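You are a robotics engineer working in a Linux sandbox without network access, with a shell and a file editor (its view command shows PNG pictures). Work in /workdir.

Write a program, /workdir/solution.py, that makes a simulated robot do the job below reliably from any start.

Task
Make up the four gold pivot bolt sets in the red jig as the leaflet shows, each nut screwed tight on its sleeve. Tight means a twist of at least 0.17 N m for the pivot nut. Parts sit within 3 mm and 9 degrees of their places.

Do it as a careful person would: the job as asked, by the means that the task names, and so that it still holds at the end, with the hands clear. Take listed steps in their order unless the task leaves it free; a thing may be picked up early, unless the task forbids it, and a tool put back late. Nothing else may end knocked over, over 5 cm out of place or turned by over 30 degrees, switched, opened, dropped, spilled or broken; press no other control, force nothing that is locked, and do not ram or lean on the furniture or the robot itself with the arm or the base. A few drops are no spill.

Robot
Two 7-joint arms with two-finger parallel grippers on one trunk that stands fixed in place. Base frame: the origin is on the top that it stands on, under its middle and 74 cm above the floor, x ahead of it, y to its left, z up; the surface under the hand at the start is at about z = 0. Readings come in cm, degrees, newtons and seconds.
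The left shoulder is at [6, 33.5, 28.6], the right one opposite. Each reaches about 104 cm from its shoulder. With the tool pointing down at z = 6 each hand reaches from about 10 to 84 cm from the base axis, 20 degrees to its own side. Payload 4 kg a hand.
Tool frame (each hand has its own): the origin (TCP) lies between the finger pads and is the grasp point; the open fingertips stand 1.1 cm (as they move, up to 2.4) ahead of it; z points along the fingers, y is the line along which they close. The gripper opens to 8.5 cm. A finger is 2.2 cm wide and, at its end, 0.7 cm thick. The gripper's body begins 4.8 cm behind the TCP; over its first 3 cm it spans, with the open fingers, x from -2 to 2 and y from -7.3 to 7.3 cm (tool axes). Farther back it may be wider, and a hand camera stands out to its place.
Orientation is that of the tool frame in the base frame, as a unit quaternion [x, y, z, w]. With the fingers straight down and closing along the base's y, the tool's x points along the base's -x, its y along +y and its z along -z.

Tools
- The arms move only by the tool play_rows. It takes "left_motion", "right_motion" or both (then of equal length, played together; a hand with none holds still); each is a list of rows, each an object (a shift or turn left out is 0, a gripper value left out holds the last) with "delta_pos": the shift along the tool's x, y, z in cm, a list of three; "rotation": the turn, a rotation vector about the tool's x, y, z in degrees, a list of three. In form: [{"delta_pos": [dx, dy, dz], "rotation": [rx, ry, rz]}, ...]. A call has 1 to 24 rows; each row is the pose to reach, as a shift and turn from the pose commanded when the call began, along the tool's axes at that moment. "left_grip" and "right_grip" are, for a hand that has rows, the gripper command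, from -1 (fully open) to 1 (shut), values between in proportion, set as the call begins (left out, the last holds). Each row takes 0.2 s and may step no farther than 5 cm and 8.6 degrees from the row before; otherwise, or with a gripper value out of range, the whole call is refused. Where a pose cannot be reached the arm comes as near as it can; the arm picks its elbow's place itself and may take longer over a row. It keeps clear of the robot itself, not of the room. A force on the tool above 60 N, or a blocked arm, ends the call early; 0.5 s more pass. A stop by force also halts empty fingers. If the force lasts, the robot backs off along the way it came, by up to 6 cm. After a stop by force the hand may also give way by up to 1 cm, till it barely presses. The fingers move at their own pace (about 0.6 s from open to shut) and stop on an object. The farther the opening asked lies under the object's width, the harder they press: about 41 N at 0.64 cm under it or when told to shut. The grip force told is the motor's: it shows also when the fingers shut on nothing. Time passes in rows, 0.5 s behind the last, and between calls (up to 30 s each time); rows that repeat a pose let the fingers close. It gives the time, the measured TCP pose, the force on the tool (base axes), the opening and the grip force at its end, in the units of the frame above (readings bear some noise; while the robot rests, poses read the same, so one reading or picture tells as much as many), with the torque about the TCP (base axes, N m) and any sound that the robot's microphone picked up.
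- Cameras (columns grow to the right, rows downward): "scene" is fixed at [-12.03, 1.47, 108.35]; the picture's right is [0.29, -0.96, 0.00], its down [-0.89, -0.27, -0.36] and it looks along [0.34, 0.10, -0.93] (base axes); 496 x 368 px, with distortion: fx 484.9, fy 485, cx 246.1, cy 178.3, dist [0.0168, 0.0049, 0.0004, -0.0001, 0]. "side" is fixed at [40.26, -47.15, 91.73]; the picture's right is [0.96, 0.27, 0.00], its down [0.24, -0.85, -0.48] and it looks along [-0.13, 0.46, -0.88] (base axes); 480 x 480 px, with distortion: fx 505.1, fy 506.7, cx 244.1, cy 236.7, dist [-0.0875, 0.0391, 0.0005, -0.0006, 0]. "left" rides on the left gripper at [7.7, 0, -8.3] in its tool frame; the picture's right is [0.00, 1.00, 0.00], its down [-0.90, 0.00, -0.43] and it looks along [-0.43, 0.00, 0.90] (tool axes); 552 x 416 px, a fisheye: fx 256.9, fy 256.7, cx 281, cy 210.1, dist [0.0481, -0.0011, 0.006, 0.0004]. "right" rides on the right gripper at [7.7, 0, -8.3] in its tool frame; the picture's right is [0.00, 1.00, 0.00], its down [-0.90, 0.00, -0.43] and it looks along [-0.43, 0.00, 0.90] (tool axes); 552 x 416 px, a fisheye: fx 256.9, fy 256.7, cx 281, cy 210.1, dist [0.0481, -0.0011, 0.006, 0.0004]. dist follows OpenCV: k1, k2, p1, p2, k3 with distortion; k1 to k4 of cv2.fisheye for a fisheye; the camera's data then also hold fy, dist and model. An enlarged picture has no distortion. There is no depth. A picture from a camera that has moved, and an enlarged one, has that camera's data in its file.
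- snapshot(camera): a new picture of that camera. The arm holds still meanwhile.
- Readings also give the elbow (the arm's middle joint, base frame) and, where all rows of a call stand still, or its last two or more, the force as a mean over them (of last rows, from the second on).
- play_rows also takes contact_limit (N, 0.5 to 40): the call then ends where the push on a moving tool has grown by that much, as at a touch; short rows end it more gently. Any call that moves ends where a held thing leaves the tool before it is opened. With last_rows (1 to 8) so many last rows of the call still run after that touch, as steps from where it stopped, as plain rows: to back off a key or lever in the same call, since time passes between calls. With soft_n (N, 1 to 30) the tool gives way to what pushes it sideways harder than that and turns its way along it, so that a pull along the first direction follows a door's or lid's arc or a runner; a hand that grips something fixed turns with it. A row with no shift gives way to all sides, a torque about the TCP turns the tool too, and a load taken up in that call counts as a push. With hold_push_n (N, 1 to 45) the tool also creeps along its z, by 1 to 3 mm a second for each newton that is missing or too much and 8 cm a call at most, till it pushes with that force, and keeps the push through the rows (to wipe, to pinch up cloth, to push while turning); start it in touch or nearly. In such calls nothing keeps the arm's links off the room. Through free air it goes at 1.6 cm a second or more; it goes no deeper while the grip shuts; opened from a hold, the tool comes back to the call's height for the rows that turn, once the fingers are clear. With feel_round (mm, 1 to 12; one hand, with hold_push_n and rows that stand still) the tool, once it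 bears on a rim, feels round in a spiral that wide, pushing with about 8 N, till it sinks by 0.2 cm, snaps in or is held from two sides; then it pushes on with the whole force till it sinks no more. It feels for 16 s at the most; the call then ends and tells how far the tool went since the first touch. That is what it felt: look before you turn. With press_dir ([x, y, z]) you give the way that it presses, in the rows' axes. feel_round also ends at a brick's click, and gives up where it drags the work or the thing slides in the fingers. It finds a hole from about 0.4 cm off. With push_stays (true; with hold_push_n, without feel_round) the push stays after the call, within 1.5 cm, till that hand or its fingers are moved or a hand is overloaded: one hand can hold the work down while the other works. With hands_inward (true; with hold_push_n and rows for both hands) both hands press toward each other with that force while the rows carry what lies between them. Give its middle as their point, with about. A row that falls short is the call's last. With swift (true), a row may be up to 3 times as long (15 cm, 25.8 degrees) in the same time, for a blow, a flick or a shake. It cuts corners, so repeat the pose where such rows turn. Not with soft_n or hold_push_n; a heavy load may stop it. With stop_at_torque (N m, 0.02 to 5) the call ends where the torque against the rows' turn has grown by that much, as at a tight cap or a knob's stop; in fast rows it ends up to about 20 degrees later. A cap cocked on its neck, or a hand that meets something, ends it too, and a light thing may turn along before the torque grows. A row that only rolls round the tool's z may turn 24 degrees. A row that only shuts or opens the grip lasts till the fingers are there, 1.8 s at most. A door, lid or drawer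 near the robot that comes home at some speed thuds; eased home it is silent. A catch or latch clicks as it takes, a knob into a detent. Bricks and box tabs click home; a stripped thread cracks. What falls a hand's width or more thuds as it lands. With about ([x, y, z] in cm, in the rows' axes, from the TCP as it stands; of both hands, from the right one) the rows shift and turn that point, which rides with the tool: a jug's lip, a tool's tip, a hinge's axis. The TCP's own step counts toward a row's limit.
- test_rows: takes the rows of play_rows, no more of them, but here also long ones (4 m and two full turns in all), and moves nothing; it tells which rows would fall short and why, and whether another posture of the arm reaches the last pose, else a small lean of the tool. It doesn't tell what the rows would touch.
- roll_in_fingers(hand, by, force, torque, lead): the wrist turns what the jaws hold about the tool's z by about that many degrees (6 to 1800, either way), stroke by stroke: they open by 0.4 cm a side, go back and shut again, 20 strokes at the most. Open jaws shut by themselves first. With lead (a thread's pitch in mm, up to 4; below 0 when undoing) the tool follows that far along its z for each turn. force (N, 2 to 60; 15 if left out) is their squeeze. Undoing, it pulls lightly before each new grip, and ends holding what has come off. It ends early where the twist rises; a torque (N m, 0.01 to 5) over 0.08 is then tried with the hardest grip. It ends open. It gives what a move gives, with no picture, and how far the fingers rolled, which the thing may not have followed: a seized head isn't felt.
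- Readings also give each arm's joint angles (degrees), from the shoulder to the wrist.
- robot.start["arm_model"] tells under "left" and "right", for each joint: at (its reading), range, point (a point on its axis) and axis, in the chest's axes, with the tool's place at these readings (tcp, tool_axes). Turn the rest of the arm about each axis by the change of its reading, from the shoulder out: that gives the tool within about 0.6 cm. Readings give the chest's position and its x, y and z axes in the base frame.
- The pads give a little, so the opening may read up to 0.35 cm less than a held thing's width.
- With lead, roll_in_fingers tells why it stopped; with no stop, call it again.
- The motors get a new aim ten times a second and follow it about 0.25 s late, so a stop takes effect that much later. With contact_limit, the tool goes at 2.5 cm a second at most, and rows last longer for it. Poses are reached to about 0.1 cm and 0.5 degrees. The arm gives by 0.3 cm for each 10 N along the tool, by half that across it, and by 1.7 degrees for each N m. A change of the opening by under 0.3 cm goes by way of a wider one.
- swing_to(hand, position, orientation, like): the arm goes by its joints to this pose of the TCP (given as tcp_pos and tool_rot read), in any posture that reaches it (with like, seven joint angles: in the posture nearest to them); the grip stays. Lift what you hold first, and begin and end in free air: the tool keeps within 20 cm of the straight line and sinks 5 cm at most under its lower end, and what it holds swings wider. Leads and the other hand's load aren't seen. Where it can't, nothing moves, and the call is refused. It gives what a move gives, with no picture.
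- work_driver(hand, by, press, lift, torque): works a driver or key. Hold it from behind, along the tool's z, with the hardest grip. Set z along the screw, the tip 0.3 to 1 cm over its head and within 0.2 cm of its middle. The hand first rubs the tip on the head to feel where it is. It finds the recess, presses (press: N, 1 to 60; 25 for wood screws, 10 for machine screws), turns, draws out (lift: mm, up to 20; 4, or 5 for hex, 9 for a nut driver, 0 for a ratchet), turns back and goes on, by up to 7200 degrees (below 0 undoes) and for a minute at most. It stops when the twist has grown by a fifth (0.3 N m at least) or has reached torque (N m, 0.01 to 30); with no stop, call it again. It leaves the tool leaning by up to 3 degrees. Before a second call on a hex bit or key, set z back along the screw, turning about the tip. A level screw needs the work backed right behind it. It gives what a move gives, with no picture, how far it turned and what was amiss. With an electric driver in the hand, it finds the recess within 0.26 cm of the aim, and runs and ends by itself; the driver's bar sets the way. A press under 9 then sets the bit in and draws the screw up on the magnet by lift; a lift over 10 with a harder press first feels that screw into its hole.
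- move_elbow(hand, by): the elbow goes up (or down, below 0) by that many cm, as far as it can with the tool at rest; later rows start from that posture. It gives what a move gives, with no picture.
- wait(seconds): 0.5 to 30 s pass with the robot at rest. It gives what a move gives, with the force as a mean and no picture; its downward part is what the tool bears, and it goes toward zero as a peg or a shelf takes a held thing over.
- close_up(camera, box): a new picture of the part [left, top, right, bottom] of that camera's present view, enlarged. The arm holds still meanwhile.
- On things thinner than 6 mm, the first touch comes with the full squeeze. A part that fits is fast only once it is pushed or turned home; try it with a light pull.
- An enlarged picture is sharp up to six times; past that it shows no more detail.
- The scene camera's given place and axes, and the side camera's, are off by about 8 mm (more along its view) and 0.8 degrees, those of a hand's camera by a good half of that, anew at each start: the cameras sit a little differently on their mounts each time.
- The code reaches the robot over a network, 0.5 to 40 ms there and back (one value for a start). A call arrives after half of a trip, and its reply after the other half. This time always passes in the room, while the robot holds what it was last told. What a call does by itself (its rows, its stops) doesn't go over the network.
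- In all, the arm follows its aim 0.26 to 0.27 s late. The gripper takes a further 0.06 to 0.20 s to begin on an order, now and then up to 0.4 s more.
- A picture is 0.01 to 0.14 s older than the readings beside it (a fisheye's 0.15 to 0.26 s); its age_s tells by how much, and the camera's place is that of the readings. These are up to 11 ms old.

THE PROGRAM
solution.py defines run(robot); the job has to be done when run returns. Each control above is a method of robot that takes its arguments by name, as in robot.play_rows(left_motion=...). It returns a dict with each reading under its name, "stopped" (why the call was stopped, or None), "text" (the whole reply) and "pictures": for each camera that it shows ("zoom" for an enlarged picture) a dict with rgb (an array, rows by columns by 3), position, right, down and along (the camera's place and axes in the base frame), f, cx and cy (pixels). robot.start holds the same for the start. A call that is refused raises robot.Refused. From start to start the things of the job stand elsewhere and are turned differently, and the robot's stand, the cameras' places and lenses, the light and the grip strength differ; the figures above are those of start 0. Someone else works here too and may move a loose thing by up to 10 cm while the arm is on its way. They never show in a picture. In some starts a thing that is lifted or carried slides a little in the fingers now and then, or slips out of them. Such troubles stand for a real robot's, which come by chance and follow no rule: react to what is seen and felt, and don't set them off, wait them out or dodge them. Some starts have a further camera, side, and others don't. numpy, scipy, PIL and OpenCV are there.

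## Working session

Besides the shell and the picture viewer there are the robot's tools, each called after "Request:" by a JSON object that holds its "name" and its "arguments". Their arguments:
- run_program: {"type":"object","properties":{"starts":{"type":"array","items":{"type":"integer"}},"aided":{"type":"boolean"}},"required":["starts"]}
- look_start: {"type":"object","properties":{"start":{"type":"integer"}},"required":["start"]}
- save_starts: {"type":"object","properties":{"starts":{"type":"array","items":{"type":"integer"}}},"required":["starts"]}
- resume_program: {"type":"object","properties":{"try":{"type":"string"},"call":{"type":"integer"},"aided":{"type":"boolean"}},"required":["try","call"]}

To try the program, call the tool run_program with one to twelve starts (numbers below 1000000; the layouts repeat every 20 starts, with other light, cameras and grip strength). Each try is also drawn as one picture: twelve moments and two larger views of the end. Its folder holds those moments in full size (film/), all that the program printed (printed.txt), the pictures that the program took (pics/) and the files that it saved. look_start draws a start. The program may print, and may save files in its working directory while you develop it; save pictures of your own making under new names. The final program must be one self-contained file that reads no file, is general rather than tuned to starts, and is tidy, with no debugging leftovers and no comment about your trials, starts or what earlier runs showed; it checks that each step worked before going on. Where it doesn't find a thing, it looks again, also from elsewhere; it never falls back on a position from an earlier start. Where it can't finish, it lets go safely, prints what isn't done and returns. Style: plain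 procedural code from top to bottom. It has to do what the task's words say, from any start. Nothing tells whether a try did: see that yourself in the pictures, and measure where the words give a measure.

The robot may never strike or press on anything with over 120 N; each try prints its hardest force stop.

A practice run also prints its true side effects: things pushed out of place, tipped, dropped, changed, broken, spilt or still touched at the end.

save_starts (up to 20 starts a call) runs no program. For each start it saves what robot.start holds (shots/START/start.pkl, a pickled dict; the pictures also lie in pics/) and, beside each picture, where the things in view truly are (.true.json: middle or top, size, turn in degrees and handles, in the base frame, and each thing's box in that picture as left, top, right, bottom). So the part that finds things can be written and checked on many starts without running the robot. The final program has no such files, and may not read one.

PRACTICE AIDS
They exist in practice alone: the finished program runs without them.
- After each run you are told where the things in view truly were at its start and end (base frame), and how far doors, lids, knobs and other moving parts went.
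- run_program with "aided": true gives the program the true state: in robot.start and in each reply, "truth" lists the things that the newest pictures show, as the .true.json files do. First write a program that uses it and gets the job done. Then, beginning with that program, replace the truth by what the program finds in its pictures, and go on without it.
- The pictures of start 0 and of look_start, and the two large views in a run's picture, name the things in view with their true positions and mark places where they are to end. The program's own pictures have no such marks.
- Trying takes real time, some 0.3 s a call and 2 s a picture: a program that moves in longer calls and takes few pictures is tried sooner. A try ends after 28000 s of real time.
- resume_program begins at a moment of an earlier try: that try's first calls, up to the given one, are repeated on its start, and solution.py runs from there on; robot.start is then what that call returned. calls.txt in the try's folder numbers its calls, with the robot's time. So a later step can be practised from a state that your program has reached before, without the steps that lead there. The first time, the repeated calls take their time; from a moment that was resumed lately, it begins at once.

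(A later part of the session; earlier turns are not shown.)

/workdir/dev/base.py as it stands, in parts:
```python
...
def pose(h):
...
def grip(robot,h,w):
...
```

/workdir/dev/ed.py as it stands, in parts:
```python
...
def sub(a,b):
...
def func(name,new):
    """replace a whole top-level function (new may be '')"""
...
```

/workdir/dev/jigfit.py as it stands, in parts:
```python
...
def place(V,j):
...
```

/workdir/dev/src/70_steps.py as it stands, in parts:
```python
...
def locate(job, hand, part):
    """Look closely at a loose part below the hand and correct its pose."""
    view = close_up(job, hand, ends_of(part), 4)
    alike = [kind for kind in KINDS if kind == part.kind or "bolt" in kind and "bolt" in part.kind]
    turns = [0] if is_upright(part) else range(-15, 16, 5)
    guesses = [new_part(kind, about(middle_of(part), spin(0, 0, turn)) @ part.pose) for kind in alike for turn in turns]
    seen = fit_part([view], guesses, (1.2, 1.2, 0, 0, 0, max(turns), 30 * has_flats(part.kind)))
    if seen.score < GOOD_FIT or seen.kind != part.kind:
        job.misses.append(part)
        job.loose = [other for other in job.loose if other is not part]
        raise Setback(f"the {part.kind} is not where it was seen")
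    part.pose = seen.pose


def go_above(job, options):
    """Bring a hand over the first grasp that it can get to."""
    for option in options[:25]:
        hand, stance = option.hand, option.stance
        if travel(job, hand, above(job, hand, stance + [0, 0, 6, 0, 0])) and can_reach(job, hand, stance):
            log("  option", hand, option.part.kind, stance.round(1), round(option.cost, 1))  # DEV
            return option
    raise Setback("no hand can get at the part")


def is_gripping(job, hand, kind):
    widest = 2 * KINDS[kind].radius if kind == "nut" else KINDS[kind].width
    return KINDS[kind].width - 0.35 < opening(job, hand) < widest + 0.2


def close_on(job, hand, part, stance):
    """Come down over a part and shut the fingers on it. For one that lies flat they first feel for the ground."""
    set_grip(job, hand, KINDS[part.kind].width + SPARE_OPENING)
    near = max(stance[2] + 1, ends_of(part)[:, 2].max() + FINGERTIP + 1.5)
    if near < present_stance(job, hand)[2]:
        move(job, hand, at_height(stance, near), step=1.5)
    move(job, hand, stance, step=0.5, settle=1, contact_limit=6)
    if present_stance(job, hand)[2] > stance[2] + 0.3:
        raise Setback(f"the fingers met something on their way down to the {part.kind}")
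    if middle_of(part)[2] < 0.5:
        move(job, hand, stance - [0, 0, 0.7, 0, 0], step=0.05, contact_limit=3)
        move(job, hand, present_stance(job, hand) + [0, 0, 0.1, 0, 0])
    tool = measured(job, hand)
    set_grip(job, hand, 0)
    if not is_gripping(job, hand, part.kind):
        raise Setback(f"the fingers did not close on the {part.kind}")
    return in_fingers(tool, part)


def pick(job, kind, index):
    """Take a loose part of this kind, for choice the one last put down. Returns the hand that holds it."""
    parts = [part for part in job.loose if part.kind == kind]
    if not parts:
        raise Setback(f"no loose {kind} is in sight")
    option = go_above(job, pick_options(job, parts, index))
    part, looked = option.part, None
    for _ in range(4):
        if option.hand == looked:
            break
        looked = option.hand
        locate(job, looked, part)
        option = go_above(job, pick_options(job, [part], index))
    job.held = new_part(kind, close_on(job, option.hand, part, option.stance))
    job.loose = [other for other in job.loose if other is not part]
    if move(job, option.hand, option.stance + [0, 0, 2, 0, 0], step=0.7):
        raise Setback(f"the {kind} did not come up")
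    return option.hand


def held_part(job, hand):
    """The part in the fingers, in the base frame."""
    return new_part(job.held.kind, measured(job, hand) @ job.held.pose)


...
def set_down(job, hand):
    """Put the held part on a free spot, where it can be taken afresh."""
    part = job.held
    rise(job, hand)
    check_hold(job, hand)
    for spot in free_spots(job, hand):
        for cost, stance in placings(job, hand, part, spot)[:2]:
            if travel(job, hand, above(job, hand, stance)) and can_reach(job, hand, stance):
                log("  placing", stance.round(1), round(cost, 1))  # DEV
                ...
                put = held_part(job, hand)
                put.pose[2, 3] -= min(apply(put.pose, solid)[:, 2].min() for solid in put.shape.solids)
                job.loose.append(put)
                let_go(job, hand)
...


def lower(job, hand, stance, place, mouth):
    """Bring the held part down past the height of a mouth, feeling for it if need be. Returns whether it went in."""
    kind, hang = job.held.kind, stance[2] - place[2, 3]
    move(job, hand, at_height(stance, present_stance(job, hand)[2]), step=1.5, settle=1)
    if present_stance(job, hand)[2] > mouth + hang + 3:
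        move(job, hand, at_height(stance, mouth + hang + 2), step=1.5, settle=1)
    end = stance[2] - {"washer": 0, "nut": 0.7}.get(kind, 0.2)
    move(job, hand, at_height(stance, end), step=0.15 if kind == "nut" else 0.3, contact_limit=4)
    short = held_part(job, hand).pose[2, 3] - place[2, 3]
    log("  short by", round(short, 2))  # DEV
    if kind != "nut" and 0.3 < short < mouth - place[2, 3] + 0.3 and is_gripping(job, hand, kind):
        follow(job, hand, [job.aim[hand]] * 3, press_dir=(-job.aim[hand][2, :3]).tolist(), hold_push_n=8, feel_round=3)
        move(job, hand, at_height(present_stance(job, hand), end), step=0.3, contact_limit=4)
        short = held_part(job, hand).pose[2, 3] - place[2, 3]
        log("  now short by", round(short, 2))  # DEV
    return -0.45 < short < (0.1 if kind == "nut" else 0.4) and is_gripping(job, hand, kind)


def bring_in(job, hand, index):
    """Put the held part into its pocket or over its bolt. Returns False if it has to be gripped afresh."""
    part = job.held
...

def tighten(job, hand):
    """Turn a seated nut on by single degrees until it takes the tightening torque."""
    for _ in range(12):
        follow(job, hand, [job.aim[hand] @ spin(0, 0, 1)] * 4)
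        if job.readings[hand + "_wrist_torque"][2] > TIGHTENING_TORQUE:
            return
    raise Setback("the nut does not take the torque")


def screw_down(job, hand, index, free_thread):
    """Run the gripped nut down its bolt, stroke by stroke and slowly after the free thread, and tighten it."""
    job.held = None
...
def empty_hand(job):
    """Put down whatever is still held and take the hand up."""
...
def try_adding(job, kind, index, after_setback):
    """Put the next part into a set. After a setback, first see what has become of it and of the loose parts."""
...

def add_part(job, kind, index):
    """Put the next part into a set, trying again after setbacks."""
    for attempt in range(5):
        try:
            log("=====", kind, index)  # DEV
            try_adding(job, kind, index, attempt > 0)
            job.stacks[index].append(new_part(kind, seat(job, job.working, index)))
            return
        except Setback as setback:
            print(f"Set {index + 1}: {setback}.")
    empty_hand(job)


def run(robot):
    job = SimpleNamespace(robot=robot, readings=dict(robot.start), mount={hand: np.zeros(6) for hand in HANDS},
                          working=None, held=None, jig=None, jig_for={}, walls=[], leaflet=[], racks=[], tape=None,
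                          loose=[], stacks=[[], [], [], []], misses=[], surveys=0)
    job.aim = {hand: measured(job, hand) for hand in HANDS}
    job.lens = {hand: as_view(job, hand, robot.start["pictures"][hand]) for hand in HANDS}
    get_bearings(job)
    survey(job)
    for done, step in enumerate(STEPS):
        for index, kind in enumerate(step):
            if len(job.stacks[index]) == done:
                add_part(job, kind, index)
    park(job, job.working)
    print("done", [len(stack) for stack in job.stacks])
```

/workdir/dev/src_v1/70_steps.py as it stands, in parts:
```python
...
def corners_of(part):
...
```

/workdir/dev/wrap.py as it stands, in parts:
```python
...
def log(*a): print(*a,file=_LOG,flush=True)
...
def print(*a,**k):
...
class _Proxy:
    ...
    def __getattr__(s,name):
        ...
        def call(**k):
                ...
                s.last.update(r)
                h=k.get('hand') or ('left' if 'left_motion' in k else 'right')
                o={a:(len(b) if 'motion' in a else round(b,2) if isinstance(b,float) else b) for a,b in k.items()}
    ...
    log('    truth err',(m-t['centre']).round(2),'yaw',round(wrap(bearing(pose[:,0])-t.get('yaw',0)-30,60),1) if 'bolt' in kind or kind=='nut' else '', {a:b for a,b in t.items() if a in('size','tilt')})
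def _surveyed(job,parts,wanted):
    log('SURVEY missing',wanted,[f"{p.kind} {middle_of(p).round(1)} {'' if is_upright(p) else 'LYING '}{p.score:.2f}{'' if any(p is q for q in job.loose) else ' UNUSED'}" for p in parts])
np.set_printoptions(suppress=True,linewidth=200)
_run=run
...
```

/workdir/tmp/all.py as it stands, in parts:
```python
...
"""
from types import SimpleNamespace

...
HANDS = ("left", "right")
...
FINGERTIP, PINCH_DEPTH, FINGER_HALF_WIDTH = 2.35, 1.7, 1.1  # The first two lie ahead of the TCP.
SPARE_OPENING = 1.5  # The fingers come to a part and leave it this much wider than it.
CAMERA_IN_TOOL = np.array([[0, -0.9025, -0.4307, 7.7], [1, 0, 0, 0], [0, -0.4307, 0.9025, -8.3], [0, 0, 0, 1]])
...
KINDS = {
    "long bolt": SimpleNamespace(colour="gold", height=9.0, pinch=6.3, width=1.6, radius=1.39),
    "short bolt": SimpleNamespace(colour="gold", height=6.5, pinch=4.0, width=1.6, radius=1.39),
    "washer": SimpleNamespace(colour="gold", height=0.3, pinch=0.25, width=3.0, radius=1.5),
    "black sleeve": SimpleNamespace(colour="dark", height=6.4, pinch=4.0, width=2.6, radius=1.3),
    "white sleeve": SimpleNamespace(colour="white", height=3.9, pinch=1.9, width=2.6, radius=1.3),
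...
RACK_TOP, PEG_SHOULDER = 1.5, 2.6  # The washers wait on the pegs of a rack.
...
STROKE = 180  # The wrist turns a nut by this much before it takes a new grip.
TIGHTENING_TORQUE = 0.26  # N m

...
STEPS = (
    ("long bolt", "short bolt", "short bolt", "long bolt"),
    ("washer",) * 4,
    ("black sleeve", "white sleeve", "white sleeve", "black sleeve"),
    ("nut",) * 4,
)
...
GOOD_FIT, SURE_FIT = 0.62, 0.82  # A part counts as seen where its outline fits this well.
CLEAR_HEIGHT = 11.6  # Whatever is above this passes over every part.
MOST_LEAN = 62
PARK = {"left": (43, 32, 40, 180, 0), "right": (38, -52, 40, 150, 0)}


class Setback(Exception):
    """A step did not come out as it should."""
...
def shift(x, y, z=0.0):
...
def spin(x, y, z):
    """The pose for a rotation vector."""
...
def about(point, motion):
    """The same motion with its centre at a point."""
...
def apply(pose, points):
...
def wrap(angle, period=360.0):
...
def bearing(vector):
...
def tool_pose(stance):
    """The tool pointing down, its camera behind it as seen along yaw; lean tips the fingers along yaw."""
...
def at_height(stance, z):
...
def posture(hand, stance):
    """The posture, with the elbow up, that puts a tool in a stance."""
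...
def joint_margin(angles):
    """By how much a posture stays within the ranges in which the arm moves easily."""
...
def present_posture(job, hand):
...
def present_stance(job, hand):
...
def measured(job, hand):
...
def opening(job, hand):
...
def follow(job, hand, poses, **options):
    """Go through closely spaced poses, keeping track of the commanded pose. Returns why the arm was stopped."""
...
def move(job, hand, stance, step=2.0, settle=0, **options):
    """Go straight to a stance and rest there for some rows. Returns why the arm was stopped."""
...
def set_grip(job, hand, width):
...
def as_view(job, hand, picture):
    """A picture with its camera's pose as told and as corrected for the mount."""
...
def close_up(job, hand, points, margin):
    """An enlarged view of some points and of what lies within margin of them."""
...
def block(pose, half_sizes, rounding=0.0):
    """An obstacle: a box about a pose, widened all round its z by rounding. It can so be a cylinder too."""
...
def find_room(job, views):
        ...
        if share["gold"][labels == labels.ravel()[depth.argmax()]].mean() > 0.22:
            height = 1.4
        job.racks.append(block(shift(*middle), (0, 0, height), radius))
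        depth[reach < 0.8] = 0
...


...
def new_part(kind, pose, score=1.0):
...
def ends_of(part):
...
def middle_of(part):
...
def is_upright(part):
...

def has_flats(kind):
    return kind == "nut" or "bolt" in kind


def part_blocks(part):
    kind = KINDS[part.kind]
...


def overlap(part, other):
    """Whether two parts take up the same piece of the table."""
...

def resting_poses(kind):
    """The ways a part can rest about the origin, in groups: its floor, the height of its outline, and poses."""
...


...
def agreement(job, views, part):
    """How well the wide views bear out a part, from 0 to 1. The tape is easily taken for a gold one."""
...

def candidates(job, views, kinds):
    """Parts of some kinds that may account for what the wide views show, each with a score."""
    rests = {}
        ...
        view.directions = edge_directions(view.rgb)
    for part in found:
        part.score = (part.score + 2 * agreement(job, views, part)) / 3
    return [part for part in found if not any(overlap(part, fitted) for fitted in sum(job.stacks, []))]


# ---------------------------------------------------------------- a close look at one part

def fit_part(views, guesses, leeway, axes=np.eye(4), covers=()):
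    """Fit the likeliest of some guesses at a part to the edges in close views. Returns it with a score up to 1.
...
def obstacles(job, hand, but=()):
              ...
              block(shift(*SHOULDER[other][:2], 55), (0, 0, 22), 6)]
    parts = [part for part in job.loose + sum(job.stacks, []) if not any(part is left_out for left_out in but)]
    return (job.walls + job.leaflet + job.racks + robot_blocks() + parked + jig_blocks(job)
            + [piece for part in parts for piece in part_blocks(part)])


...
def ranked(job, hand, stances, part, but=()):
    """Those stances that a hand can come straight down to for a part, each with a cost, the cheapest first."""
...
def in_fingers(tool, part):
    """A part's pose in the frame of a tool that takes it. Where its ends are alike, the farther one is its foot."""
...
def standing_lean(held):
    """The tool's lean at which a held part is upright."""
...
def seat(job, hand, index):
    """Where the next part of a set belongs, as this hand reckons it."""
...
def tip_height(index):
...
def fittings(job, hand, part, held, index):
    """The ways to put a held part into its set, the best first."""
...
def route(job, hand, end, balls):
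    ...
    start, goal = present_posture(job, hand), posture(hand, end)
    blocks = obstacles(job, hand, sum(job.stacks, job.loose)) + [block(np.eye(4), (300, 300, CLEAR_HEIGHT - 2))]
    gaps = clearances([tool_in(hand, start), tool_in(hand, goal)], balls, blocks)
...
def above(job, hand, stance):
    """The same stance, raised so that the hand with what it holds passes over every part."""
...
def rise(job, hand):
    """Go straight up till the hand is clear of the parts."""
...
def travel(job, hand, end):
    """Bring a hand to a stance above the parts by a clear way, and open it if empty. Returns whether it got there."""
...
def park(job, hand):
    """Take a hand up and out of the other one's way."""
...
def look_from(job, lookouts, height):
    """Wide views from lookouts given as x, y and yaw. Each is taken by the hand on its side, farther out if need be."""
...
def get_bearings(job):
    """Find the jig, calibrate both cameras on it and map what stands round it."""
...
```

```bash
cd /workdir; dev/lg 010_start24 604 616 210; grep -h -B2 -A3 "feel_ro" runs/010_*/log.txt | grep -E "short by|feel_ro" | sed -E 's/ q \[[^]]*\]//; s/press_d=\[[^]]*\]//' | cut -c1-330
```

```text
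  fit long bolt [-0.01 -0.   -0.    0.   -0.   -0.   -0.5 ] share 0.56 score 0.65
    truth err [13.66  4.    4.3 ] yaw -9.6 
481 travel/swing R swing_to [33.99,5.85,16.75] yl -66.0 0.0 F [0.1,0.2,0.5] Tz 0.02 w 8.54 q [54,31,0,92,0,57,60]
482 travel/set_grip R  n1 grip=-1.0 [34.0,5.85,16.78] yl -66.0 -0.0 F [-1.1,-0.7,-0.1] Tz 0.01 w 8.54 q [54,31,0,92,0,57,60]
483 find_in_set/look_into_set pic 113
  fit long bolt [ 0.16  0.02  0.    0.   -0.    0.   -6.92] share 0.31 score 0.57
    truth err [13.84  4.03  4.3 ] yaw -16.0 
  fit long bolt [ 0.07  0.15  0.   -0.    0.   -0.    7.24] share 0.33 score 0.59
    truth err [13.74  4.16  5.2 ] yaw -1.8 
484 travel/swing R swing_to [42.01,-30.04,27.04] yl -180.0 -0.1 F [0.6,-0.4,0.2] Tz -0.03 w 8.54 q [5,10,1,103,0,67,-4]
485 travel/set_grip R  n1 grip=-1.0 [42.01,-30.01,27.04] yl -179.9 -0.1 F [0.2,0.1,0.1] Tz -0.01 w 8.54 q [5,10,1,103,0,67,-4]
486 survey/look_from pic 114
487 travel/swing R swing_to [25.98,-8.03,27.02] yl -180.0 -0.1 F [-0.6,-0.1,-0.1] Tz 0.01 w 8.54 q [46,4,-5,109,0,66,-52]
  short by 0.58
152 bring_in/lower R  motion=3  hold_pu=8 feel_ro=3 t 271.9 [28.86, -2.45, 6.61] yl -87.4 -1.3 F [0.1, 0.5, 1.1] Tz 0.01 w 1.58 g 44.0 the right tool went since the first touch: [-0.12, -0.28, 0.06] stopped in row 3 (right hand): it sank and bears again, or is held from two sides; the commanded pose is now t
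  now short by 0.08
  short by 0.34
188 bring_in/lower R  motion=3  hold_pu=8 feel_ro=3 t 348.6 [34.63, -14.35, 9.08] yl -26.9 -12.1 F [-2.8, 4.2, 4.9] Tz 0.02 w 1.53 g 39.6 the right tool went since the first touch: [0.16, -0.14, 0.0]
  now short by 0.34
  short by 3.3
611 bring_in/lower R  motion=3  hold_pu=8 feel_ro=3 t 1018.6 [34.08, -13.31, 10.48] yl -90.1 0.5 F [0.4, 0.5, -1.0] Tz -0.01 w 2.55 g 40.0 the right tool went since the first touch: [-0.02, 0.14, -0.5] stopped in row 3 (right hand): it sank and bears again, or is held from two sides; the commanded pose is now t
  now short by 0.17
  short by 5.18
750 bring_in/lower L  motion=3  hold_pu=8 feel_ro=3 t 1237.5 [34.01, -6.42, 10.09] yl 89.5 0.6 F [0.4, 0.7, 0.6] Tz 0.02 w 2.56 g 40.1 the left tool went since the first touch: [-0.02, 0.91, -0.8] stopped in row 3 (left hand): it sank and bears again, or is held from two sides; the commanded pose is now th
  now short by 4.28
  short by 0.57
152 bring_in/lower L  motion=3  hold_pu=8 feel_ro=3 t 265.8 [34.01, -7.31, 6.59] yl 90.1 -0.2 F [-1.0, 0.6, 1.4] Tz -0.02 w 1.54 g 30.1 the left tool went since the first touch: [-0.01, 0.1, -0.55] stopped in row 3 (left hand): it sank and bears again, or is held from two sides; the commanded pose is now th
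  now short by 0.02
  short by 0.62
180 bring_in/lower R  motion=3  hold_pu=8 feel_ro=3 t 308.6 [34.09, -0.77, 6.56] yl -105.9 0.5 F [-0.8, -0.4, 1.5] Tz -0.04 w 1.54 g 29.3 the right tool went since the first touch: [0.02, -0.02, -0.56] stopped in row 3 (right hand): it sank and bears again, or is held from two sides; the commanded pose is now t
  now short by -0.04
  short by 0.64
205 bring_in/lower R  motion=3  hold_pu=8 feel_ro=3 t 358.3 [34.16, 6.26, 8.75] yl -91.9 11.6 F [-4.4, 2.8, 5.3] Tz -0.07 w 1.55 g 30.1 the right tool went since the first touch: [0.1, -0.01, -0.07]
  now short by -0.05
```

```bash
cd /workdir; n=$(grep -n "^608 " runs/010_start24/log.txt | cut -d: -f1); dev/lg 010_start24 $((n-3)) $((n+12)) 210;  n=$(grep -n "^750 " runs/010_start24/log.txt | cut -d: -f1); dev/lg 010_start24 $((n-9)) $((n+3)) 210; grep -h "short by" runs/010_*/log.txt | grep -v now | awk '{printf "%s ", $3}'; grep -h fit_jig runs/010_*/log.txt
```

```text
606 travel/set_grip R  n1 grip=1.0 [33.97,-13.91,17.35] yl -89.9 0.2 F [-0.4,0.3,0.0] Tz 0.05 w 2.55 q [35,14,1,118,0,48,56]
607 bring_in/can_reach test {'every row is in reach': ''}
  fitting [ 33.9 -13.9   7.9 270.    0.1] 1.0
608 bring_in/check_hold pic 135
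  fit black sleeve [ 0.15 -0.04  0.01 -0.   -0.01 -0.   -0.  ] share 0.39 score 0.52
    truth err [-0.06  0.23  2.14] yaw  
  fit black sleeve [-0.21 -0.05  0.01 -0.    0.73 -0.   -0.  ] share 0.97 score 0.98
    truth err [-0.08 -0.13 -0.26] yaw  
609 bring_in/lower R  n2 [34.0,-13.58,17.47] yl -89.8 0.8 F [0.1,0.2,-0.1] Tz -0.01 w 2.55 q [36,15,1,117,1,49,54]
610 bring_in/lower R  n24 contact=4 [33.98,-13.54,13.61] yl -90.0 0.5 F [-0.4,2.2,0.7] Tz -0.02 w 2.55 q [35,19,0,120,1,41,55] stopped in row 15 (right hand): the force on the tool changed by as much as was ask
  short by 3.3
611 bring_in/lower R  n3 press_d=[0.008486393162871935,-0.0028287977209573113,0.9999599887168182] hold_pu=8 feel_ro=3 [34.08,-13.31,10.48] yl -90.1 0.5 F [0.4,0.5,-1.0] Tz -0.01 w 2.55 q [35,23,0,122,1,35,54] t
612 bring_in/lower R  n2 contact=4 [34.1,-13.3,10.48] yl -90.1 0.6 F [0.1,0.7,0.6] Tz 0.01 w 2.55 q [35,23,0,122,1,35,54] stopped in row 2 (right hand): the force on the tool changed by as much as was asked
  now short by 0.17
613 let_go/set_grip R  n1 grip=0.05 [34.1,-13.31,10.47] yl -90.1 0.6 F [0.3,0.0,0.1] Tz 0.01 w 4.05 q [35,23,0,122,1,35,54]
614 let_go/rise R  n3 [34.03,-13.33,13.98] yl -90.0 0.5 F [-0.5,0.5,-0.4] Tz 0.0 w 4.05 q [35,19,-1,119,1,42,54]
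746 bring_in/check_hold pic 167
  fit white sleeve [-0.12  0.06  0.16  0.    0.02  0.    0.  ] share 0.88 score 0.82
    truth err [-0.01  0.05 -0.03] yaw  
  fit white sleeve [-0.2   0.06 -0.12  0.    0.97  0.   -0.  ] share 0.94 score 0.87
    truth err [-0.01  0.14 -0.15] yaw  
747 bring_in/lower L  n2 [33.95,-7.5,15.14] yl 89.8 -0.0 F [-1.2,-0.1,0.4] Tz 0.02 w 2.56 q [54,34,-2,90,1,56,34]
748 bring_in/lower L  n3 [34.01,-7.48,13.12] yl 89.8 -0.0 F [0.1,1.2,0.5] Tz 0.02 w 2.56 q [54,35,-2,92,2,53,34]
749 bring_in/lower L  n24 contact=4 [34.02,-7.37,11.0] yl 90.3 0.2 F [0.6,0.0,0.9] Tz 0.01 w 2.56 q [54,37,-2,94,2,50,33] stopped in row 9 (left hand): the force on the tool changed by as much as was asked
  short by 5.18
750 bring_in/lower L  n3 press_d=[0.0028127988348691066,0.0056656090329653625,0.9999799943183865] hold_pu=8 feel_ro=3 [34.01,-6.42,10.09] yl 89.5 0.6 F [0.4,0.7,0.6] Tz 0.02 w 2.56 q [53,37,-2,95,2,48,34] the l
751 bring_in/lower L  n15 contact=4 [34.04,-6.42,10.1] yl 89.5 0.6 F [0.9,0.1,0.4] Tz 0.0 w 2.56 q [53,37,-2,95,2,48,34] stopped in row 2 (left hand): the force on the tool changed by as much as was asked
  now short by 4.28
752 travel/rise L  n4 [34.05,-6.52,15.29] yl 89.5 0.7 F [0.9,0.4,-0.3] Tz 0.01 w 2.56 q [53,33,-3,92,2,56,34]
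-0.0 0.58 0.03 -0.01 -0.02 -0.0 0.0 -0.05 -0.09 -0.13 -0.11 -0.14 -0.16 -0.14 0.01 0.01 0.0 0.02 -0.01 0.03 -0.21 -0.11 -0.14 -0.14 -0.13 -0.14 0.34 0.01 -0.0 0.03 -0.04 -0.09 3.3 -0.13 5.18 -0.09 -0.11 -0.14 0.02 0.0 0.02 0.04 -0.01 0.03 0.02 -0.03 -0.13 -0.05 -0.1 -0.15 -0.13 -0.12 -0.14 -0.13 0.03 0.57 0.62 0.64 -0.05 0.1 0.05 0.11 -0.13 -0.12 -0.16 -0.11 -0.16 -0.13 0.01 0.02 0.03 0.03 -0.03 0.01 0.02 0.03 -0.06 -0.12 -0.12 -0.12 -0.14 -0.18 -0.1 -0.16 fit_jig right [-0.735  0.085  0.083 -0.121 -0.063  0.526 -0.092 -0.223  0.417] 0.8143074581430746
fit_jig left [-0.022  0.058 -0.103  0.017  0.529 -0.129 -0.101  0.067 -0.327] 0.7906899966985804
fit_jig right [-0.006 -0.029  0.003  0.042 -0.099 -0.271 -0.192  0.018 -0.135] 0.7871316897173782
fit_jig left [ 0.006  0.084  0.014  0.191 -0.291 -0.078  0.419 -0.42  -0.327] 0.7722513089005235
fit_jig right [-0.365 -0.394 -0.067  0.252 -0.201  0.134 -0.362  0.415 -0.016] 0.8374269005847953
fit_jig left [-0.018 -0.065 -0.018 -0.086  0.391  0.374 -0.091  0.301  0.024] 0.8027646662171275
fit_jig right [ 0.168  0.32  -1.027 -0.343 -0.44  -0.389 -0.235 -0.202  0.014] 0.8334796605209248
fit_jig left [-0.037 -0.071  0.044 -0.082  0.028 -1.033  0.266  0.423 -0.18 ] 0.7930696305982348
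fit_jig right [-0.922  0.229  0.082 -0.263  0.289  0.007 -0.462 -0.454  0.485] 0.8332840673958025
fit_jig left [-0.002 -0.063 -0.125 -0.604  0.155 -0.317  0.219  0.174  0.212] 0.7964250248262165
fit_jig right [-1.008  0.091  0.095 -0.213  0.052 -0.621 -0.498  0.45  -0.229] 0.8068181818181818
fit_jig left [ 0.049  0.056 -0.219 -0.574 -0.013 -0.367 -0.485  0.261 -0.173] 0.7688031393067364
```

```bash
cd /workdir/dev && python3 - <<'E'
from ed import *
sub("CLEAR_HEIGHT = 11.6  # Whatever is above this passes over every part.","CLEAR_HEIGHT = 12.4  # What is carried above this passes over every part, even if it slides in the fingers.")
sub("[block(np.eye(4), (300, 300, CLEAR_HEIGHT - 2))]","[block(np.eye(4), (300, 300, tip_height(0)))]")
sub("            height = 1.4\n","            height = RACK_TOP\n")
sub('''def part_blocks(part):''','''def widest(kind):
    """How wide a part may be between the fingers."""
    return 2 * KINDS[kind].radius if kind == "nut" else KINDS[kind].width


def part_blocks(part):''')
sub('''def has_flats(kind):''','''def rests_as_laid_out(part):
    return is_upright(part) and abs(part.pose[2, 3] - PEG_SHOULDER * (part.kind == "washer")) < 0.2


def has_flats(kind):''')
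func('is_gripping','''
def is_gripping(job, hand, kind):
    return KINDS[kind].width - 0.35 < opening(job, hand) < widest(kind) + 0.2
''')
func('grasps','''
def grasps(part, awkward=False):
    """The stances in which the fingers could take a part, closing across its axis; awkward ones are off its middle."""
    kind = KINDS[part.kind]
    pinches, offsets = [kind.pinch], [(0, 0)]
    yaws = bearing(part.pose[:, 0]) + np.arange(0, 360, 60 if part.kind == "nut" and not awkward else 15)
    leans = (0, 12, -12, 24, -24, 36, -36)
    if awkward:
        offsets = list(product((0, -0.6, 0.6), (0, -0.55, 0.55, -1.5, 1.5)))
    if not is_upright(part):
        pinches = np.arange(2.6, kind.height - 1.5, 1.8) if awkward and kind.height > 5 else [kind.height / 2]
        yaws = bearing(part.pose[:, 2]) + np.array([0, 180])
        leans = (0, 15, -15, 32, -32, 45, -45, 58, -58)
    floor = np.clip(corners_of(part)[:, 2].min(), 0, RACK_TOP)
    stances = []
    for lean, yaw, pinch, offset in product(leans, yaws, pinches, offsets):
        lowest = FINGERTIP * np.cos(np.radians(lean)) + FINGER_HALF_WIDTH * np.sin(np.radians(abs(lean))) + 0.2
        x, y, z = apply(tool_pose([*apply(part.pose, [0, 0, pinch]), yaw, lean]), [*offset, -PINCH_DEPTH])
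        stances.append(np.array([x, y, max(z, floor + lowest), yaw, lean]))
    return stances


def off_centre(part, stance):
    """How far the closing fingers would push a part aside."""
    return abs(apply(np.linalg.inv(tool_pose(stance)), middle_of(part))[1])


def drawback(job, part, stance):
    """The cost of a grasp that pushes or turns the part, or that is like one that has failed."""
    cost = 12 * off_centre(part, stance) ** 2
    if part.kind == "nut" and is_upright(part):
        cost += abs(wrap(stance[3] - bearing(part.pose[:, 0]), 60)) / 3
    for failed in job.failed_grasps:
        apart = apply(tool_pose(stance), [0, 0, PINCH_DEPTH]) - apply(tool_pose(failed), [0, 0, PINCH_DEPTH])
        cost += FAILURE_COST * (np.linalg.norm(apart) < 0.4 and abs(wrap(stance[3] - failed[3], 180)) < 20)
    return cost
''')
sub("from types import SimpleNamespace","from itertools import product\nfrom types import SimpleNamespace")
sub("MOST_LEAN = 62\n","MOST_LEAN = 62\nFAILURE_COST = 200\nATTEMPTS = 9\n")
func('pick_options','''
def pick_options(job, parts, index, awkward=False):
    """The ways to take one of these parts for a set, the best first; best are those that need no second grip."""
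    options = []
    for hand, part in product(HANDS, parts):
        ways = ranked(job, hand, grasps(part, awkward), part)
        ways = sorted(((cost + drawback(job, part, stance), stance) for cost, stance in ways), key=lambda way: way[0])
        leans = []
        for cost, stance in ways:
            leans.append(stance[4])
            if leans.count(stance[4]) <= 2:
                held = in_fingers(tool_pose(stance), part)
                onward = is_upright(part) and fittings(job, hand, part, held, index)
                cost += onward[0][0] if onward else 20 if abs(standing_lean(held)) < MOST_LEAN else 50
                cost += 0.8 * (hand != job.working)
                options.append(SimpleNamespace(cost=cost, hand=hand, part=part, stance=stance))
    if not awkward and all(option.cost > FAILURE_COST for option in options):
        return pick_options(job, parts, index, awkward=True)
    return sorted(options, key=lambda option: option.cost)
''')
func('survey','''
def look_closely(job, points):
    """Enlarged views of some points from two sides."""
    options = []
    for hand, yaw, lean in product(HANDS, range(0, 360, 30), (0, 20, -20, 35, -35)):
        stance = np.r_[apply(tool_pose([*points.mean(axis=0), yaw, lean]), [0, 0, -15 - abs(lean) / 10]), yaw, lean]
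        angles = posture(hand, stance)
        if joint_margin(angles) > 2:
            way = np.abs(angles - present_posture(job, hand)).max()
            options.append((abs(lean) / 12 + way / 200 + 2 * (hand != job.working), hand, stance))
    views = []
    for cost, hand, stance in sorted(options, key=lambda option: option[0]):
        eye = (tool_pose(stance) @ CAMERA_IN_TOOL)[:3, 3]
        if len(views) < 2 and all(np.linalg.norm(eye - view.pose[:3, 3]) > 12 for view in views):
            if travel(job, hand, above(job, hand, stance)):
                views.append(close_up(job, hand, points, 3.2))
    return views


def examine(job, wide_views, rivals):
    """Settle by a close look which of some candidates for one place is there, maybe askew. Returns it or None."""
    views = look_closely(job, np.vstack([ends_of(part) for part in rivals]))
    fits = [fit_part(views, [part], (0.6, 0.6, 0, 0, 0, 8 * (not is_upright(part)), 30 * has_flats(part.kind)))
            for part in rivals]
    if max(fit.score for fit in fits) < SURE_FIT:
        for part in rivals:
            tilts = np.arange(-3, 4) * min(57 / KINDS[part.kind].height, 16)
            guesses = [new_part(part.kind, about(middle_of(part), spin(*part.pose[:3, :2] @ tilt)) @ part.pose)
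                       for tilt in product(tilts, tilts)]
            fits.append(fit_part(views, guesses, (1.4, 1.4, 1.4, 10, 10, 10, 30 * has_flats(part.kind))))
            fits[-1].score -= 0.06
    fits = [(agreement(job, wide_views, fit), fit) for fit in fits
            if fit.score > GOOD_FIT and corners_of(fit)[:, 2].min() > -0.4 and not is_in_a_set(job, fit)]
    borne_out, best = max(fits, key=lambda entry: entry[0] / 3 + entry[1].score, default=(0, None))
    log("  examined", [(p.kind, middle_of(p).round(1), round(p.score, 2)) for p in rivals], "->", best and (best.kind, middle_of(best).round(1), best.pose[:3, 2].round(2), round(best.score, 2), round(borne_out, 2)))  # DEV
    return best if borne_out > 0.1 else None


def survey(job):
    """Look over the whole table for the parts that are still wanted, each time from somewhat different lookouts."""
    x, y = ((31, 0), (38, -6), (25, 3))[job.surveys % 3]
    job.surveys += 1
    lookouts = [(x + ahead, side * aside, 180) for ahead, aside in ((11, 30 + y), (-9, 8)) for side in (1, -1)]
    lookouts += [(x, at, 90 * np.sign(at)) for at in sorted(job.jig[1, 3] + y + np.arange(-48, 49, 12), key=abs)]
    views = look_from(job, lookouts, 27)
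    wanted = [step[index] for index, stack in enumerate(job.stacks) for step in STEPS[len(stack):]]
    waiting = candidates(job, views, sorted(set(wanted)))
    job.loose, in_vain = [], []
    while waiting:
        part = waiting[0]
        rivals = [other for other in waiting if other.score > part.score - 0.2 and overlap(other, part)][:4]
        contested = any(other.score > part.score - 0.08 for other in rivals[1:])
        if contested or part.score < 0.55 or not rests_as_laid_out(part) or times_missed(job, part):
            part = examine(job, views, rivals)
        if part is None or any(overlap(part, other) for other in job.loose):
            job.misses += rivals
            in_vain.append(rivals[0].kind)
        else:
            job.loose.append(part)
            wanted.remove(part.kind)
            rivals += [other for other in waiting if overlap(other, part)]
        waiting = [other for other in without(waiting, rivals)
                   if other.kind in wanted and in_vain.count(other.kind) < 4]
    _surveyed(job, wanted)  # DEV
''')
sub('''    for part in found:
        part.score = (part.score + 2 * agreement(job, views, part)) / 3
    return [part for part in found if not any(overlap(part, fitted) for fitted in sum(job.stacks, []))]
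''','''    for part in found:
        doubts = times_missed(job, part) + (not rests_as_laid_out(part))
        part.score = (part.score + 2 * agreement(job, views, part)) / 3 - 0.1 * doubts
    known = [new_part(part.kind, part.pose, 1.4 * agreement(job, views, part)) for part in job.loose]
    found = [part for part in found + known if part.kind in kinds and part.score > 0.15 and not is_in_a_set(job, part)]
    return sorted(found, key=lambda part: -part.score)
''')
sub('"""Parts of some kinds that may account for what the wide views show, each with a score."""','"""Parts of some kinds that may account for what the wide views show, the likeliest first."""')
sub('''def resting_poses(kind):''','''def is_in_a_set(job, part):
    return any(overlap(part, stack[0]) for stack in job.stacks if stack)


def without(parts, left_out):
    return [part for part in parts if not any(part is other for other in left_out)]


def resting_poses(kind):''')
sub('''def candidates(job''','''def times_missed(job, part):
    """How often a close look has not found such a part at its place."""
    return sum(miss.kind == part.kind and np.linalg.norm(middle_of(miss) - middle_of(part)) < 1 for miss in job.misses)


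def candidates(job''')
sub("    parts = [part for part in job.loose + sum(job.stacks, []) if not any(part is left_out for left_out in but)]\n","    parts = without(sum(job.stacks, job.loose), but)\n")
sub("        job.loose = [other for other in job.loose if other is not part]\n        raise","        job.loose = without(job.loose, [part])\n        raise")
func('close_on','''
def close_on(job, hand, part, stance):
    """Come down over a part and shut the fingers on it. Returns its pose in the tool's frame.

    A part that is far off centre is first swept in by one finger. For a flat one the fingers feel for the ground.
    """
    aside = off_centre(part, stance)
    set_grip(job, hand, max(KINDS[part.kind].width + SPARE_OPENING, widest(part.kind) + 2 * aside + 0.4))
    near = max(stance[2] + 1, corners_of(part)[:, 2].max() + FINGERTIP + 1.5 + 2 * aside)
    if near < present_stance(job, hand)[2]:
        move(job, hand, at_height(stance, near), step=1.5)
    move(job, hand, stance, step=0.5 if rests_as_laid_out(part) else 0.25, settle=1, contact_limit=6)
    if aside > 1:
        set_grip(job, hand, widest(part.kind) + 0.4)
        move(job, hand, stance, step=0.2, settle=1, contact_limit=6)
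    if present_stance(job, hand)[2] > stance[2] + 0.4:
        raise Setback(f"the fingers met something on their way down to the {part.kind}")
    if middle_of(part)[2] < stance[2] - FINGERTIP + 0.2:
        move(job, hand, stance - [0, 0, 0.7, 0, 0], step=0.05, contact_limit=3)
        move(job, hand, present_stance(job, hand) + [0, 0, 0.1, 0, 0])
    set_grip(job, hand, 0)
    if not is_gripping(job, hand, part.kind):
        raise Setback(f"the fingers did not close on the {part.kind}")
    return in_fingers(measured(job, hand), part)
''')
func('pick','''
def pick(job, kind, index):
    """Take the handiest loose part of a kind. Returns the hand that holds it."""
    parts = [part for part in job.loose if part.kind == kind]
    if not parts:
        raise Setback(f"no loose {kind} is in sight")
    option = go_above(job, pick_options(job, parts, index))
    part, looked = option.part, None
    for _ in range(4):
        if option.hand == looked:
            break
        looked = option.hand
        locate(job, looked, part)
        option = go_above(job, pick_options(job, [part], index))
    try:
        job.held = new_part(kind, close_on(job, option.hand, part, option.stance))
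    except Setback:
        job.failed_grasps.append(option.stance)
        raise
    job.loose = without(job.loose, [part])
    if move(job, option.hand, option.stance + [0, 0, 2, 0, 0], step=0.7):
        raise Setback(f"the {kind} did not come up")
    return option.hand
''')
sub('''            return option
    raise Setback("no hand''','''            return option
        job.failed_grasps.append(stance)
    raise Setback("no hand''')
func('lower','''
def lower(job, hand, stance, place, mouth):
    """Bring the held part down past the height of a pocket's mouth or bolt's tip. Returns whether it went in."""
    kind, hang = job.held.kind, stance[2] - place[2, 3]
    rise(job, hand)
    move(job, hand, at_height(stance, present_stance(job, hand)[2]), step=1.5, settle=1)
    if present_stance(job, hand)[2] > mouth + hang + 4:
        move(job, hand, at_height(stance, mouth + hang + 3), step=1.5, settle=1)
    end = stance[2] - {"washer": 0, "nut": 0.7}.get(kind, 0.2)
    move(job, hand, at_height(stance, end), step=0.15 if kind == "nut" else 0.3, contact_limit=4)
    short = held_part(job, hand).pose[2, 3] - place[2, 3]
    log("  short by", round(short, 2))  # DEV
    if "bolt" in kind and 0.25 < short < 0.8 and is_gripping(job, hand, kind):
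        follow(job, hand, [job.aim[hand]] * 3, press_dir=(-job.aim[hand][2, :3]).tolist(), hold_push_n=8, feel_round=3)
        move(job, hand, at_height(present_stance(job, hand), end), step=0.3, contact_limit=4)
        short = held_part(job, hand).pose[2, 3] - place[2, 3]
        log("  now short by", round(short, 2))  # DEV
    most = 0.15 if kind == "nut" else 0.4 if "bolt" in kind else mouth - place[2, 3] - 1.5
    return -0.5 < short < most and is_gripping(job, hand, kind)
''')
func('tighten','''
def tighten(job, hand):
    """Turn a seated nut on by single degrees until it holds the tightening torque."""
    for _ in range(30):
        follow(job, hand, [job.aim[hand] @ spin(0, 0, 1)] * 4)
        if job.readings[hand + "_wrist_torque"][2] > TIGHTENING_TORQUE:
            job.readings.update(job.robot.wait(seconds=0.5))
            if job.readings[hand + "_wrist_torque"][2] > TIGHTENING_TORQUE:
                return
    raise Setback("the nut does not take the torque")
''')
sub("TIGHTENING_TORQUE = 0.26","TIGHTENING_TORQUE = 0.25")
sub("put.pose[2, 3] -= min(apply(put.pose, solid)[:, 2].min() for solid in put.shape.solids)","put.pose[2, 3] -= corners_of(put)[:, 2].min()")
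func('add_part','''
def add_part(job, kind, index):
    """Put the next part into a set, trying again after setbacks."""
    for attempt in range(ATTEMPTS):
        try:
            log("=====", kind, index)  # DEV
            try_adding(job, kind, index, attempt > 0)
            job.stacks[index].append(new_part(kind, seat(job, job.working, index)))
            job.failed_grasps = []
            return
        except (Setback, job.robot.Refused) as setback:
            print(f"Set {index + 1}: {setback}.")
    empty_hand(job)


def make_up_sets(job):
    """Work through the leaflet's steps. A set that lacks a part is left as it is."""
    get_bearings(job)
    survey(job)
    job.racks += [block(shift(*part.pose[:2, 3]), (0, 0, PEG_SHOULDER), 1.0)
                  for part in job.loose if part.kind == "washer" and rests_as_laid_out(part)]
    for done, step in enumerate(STEPS):
        for index, kind in enumerate(step):
            if len(job.stacks[index]) == done:
                add_part(job, kind, index)


def withdraw(job):
    """Leave the hands empty and clear of the work."""
    try:
        empty_hand(job)
        if job.working is not None:
            park(job, job.working)
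    except (Setback, job.robot.Refused) as setback:
        print(f"The hands could not be withdrawn: {setback}.")


def report(job):
    for index, stack in enumerate(job.stacks):
        lacking = [step[index] for step in STEPS[len(stack):]]
        print(f"Set {index + 1}", "is not done; it lacks: " + ", ".join(lacking) if lacking else "is made up and tight")
''')
func('run','''
def run(robot):
    job = SimpleNamespace(robot=robot, readings=dict(robot.start), mount={hand: np.zeros(6) for hand in HANDS},
                          working=None, held=None, jig=None, jig_for={}, walls=[], leaflet=[], racks=[], tape=None,
                          loose=[], stacks=[[], [], [], []], misses=[], failed_grasps=[], surveys=0)
    job.aim = {hand: measured(job, hand) for hand in HANDS}
    job.lens = {hand: as_view(job, hand, robot.start["pictures"][hand]) for hand in HANDS}
    try:
        make_up_sets(job)
    except (Setback, robot.Refused) as setback:
        print(f"Giving up: {setback}.")
    withdraw(job)
    report(job)
''')
s=open('wrap.py').read()
i=s.index('def _surveyed'); j=s.index('np.set_printoptions')
s=s[:i]+'''def _surveyed(job,wanted):
    log('SURVEY missing',wanted,[f"{p.kind} {middle_of(p).round(1)} {'' if is_upright(p) else 'LYING '}{p.score:.2f}" for p in job.loose])
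'''+s[j:]
s=s.replace("np.set_printoptions(suppress=True,linewidth=200)","np.set_printoptions(suppress=True,linewidth=200,legacy='1.25'); cv2.setNumThreads(1)")
s=s.replace("h=k.get('hand') or ('left' if 'left_motion' in k else 'right')","h=_TR['h']=k.get('hand') or ('left' if 'left_motion' in k else 'right' if 'right_motion' in k else _TR['h'])")
open('wrap.py','w').write(s)
E
cat src/70_steps.py | sed -n 1,40p
```

```text
# ---------------------------------------------------------------- handling the parts

def locate(job, hand, part):
    """Look closely at a loose part below the hand and correct its pose."""
    view = close_up(job, hand, ends_of(part), 4)
    alike = [kind for kind in KINDS if kind == part.kind or "bolt" in kind and "bolt" in part.kind]
    turns = [0] if is_upright(part) else range(-15, 16, 5)
    guesses = [new_part(kind, about(middle_of(part), spin(0, 0, turn)) @ part.pose) for kind in alike for turn in turns]
    seen = fit_part([view], guesses, (1.2, 1.2, 0, 0, 0, max(turns), 30 * has_flats(part.kind)))
    if seen.score < GOOD_FIT or seen.kind != part.kind:
        job.misses.append(part)
        job.loose = without(job.loose, [part])
        raise Setback(f"the {part.kind} is not where it was seen")
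    part.pose = seen.pose


def go_above(job, options):
    """Bring a hand over the first grasp that it can get to."""
    for option in options[:25]:
        hand, stance = option.hand, option.stance
        if travel(job, hand, above(job, hand, stance + [0, 0, 6, 0, 0])) and can_reach(job, hand, stance):
            log("  option", hand, option.part.kind, stance.round(1), round(option.cost, 1))  # DEV
            return option
        job.failed_grasps.append(stance)
    raise Setback("no hand can get at the part")


def is_gripping(job, hand, kind):
    return KINDS[kind].width - 0.35 < opening(job, hand) < widest(kind) + 0.2


def close_on(job, hand, part, stance):
    """Come down over a part and shut the fingers on it. Returns its pose in the tool's frame.

    A part that is far off centre is first swept in by one finger. For a flat one the fingers feel for the ground.
    """
    aside = off_centre(part, stance)
    set_grip(job, hand, max(KINDS[part.kind].width + SPARE_OPENING, widest(part.kind) + 2 * aside + 0.4))
    near = max(stance[2] + 1, corners_of(part)[:, 2].max() + FINGERTIP + 1.5 + 2 * aside)
    if near < present_stance(job, hand)[2]:
```

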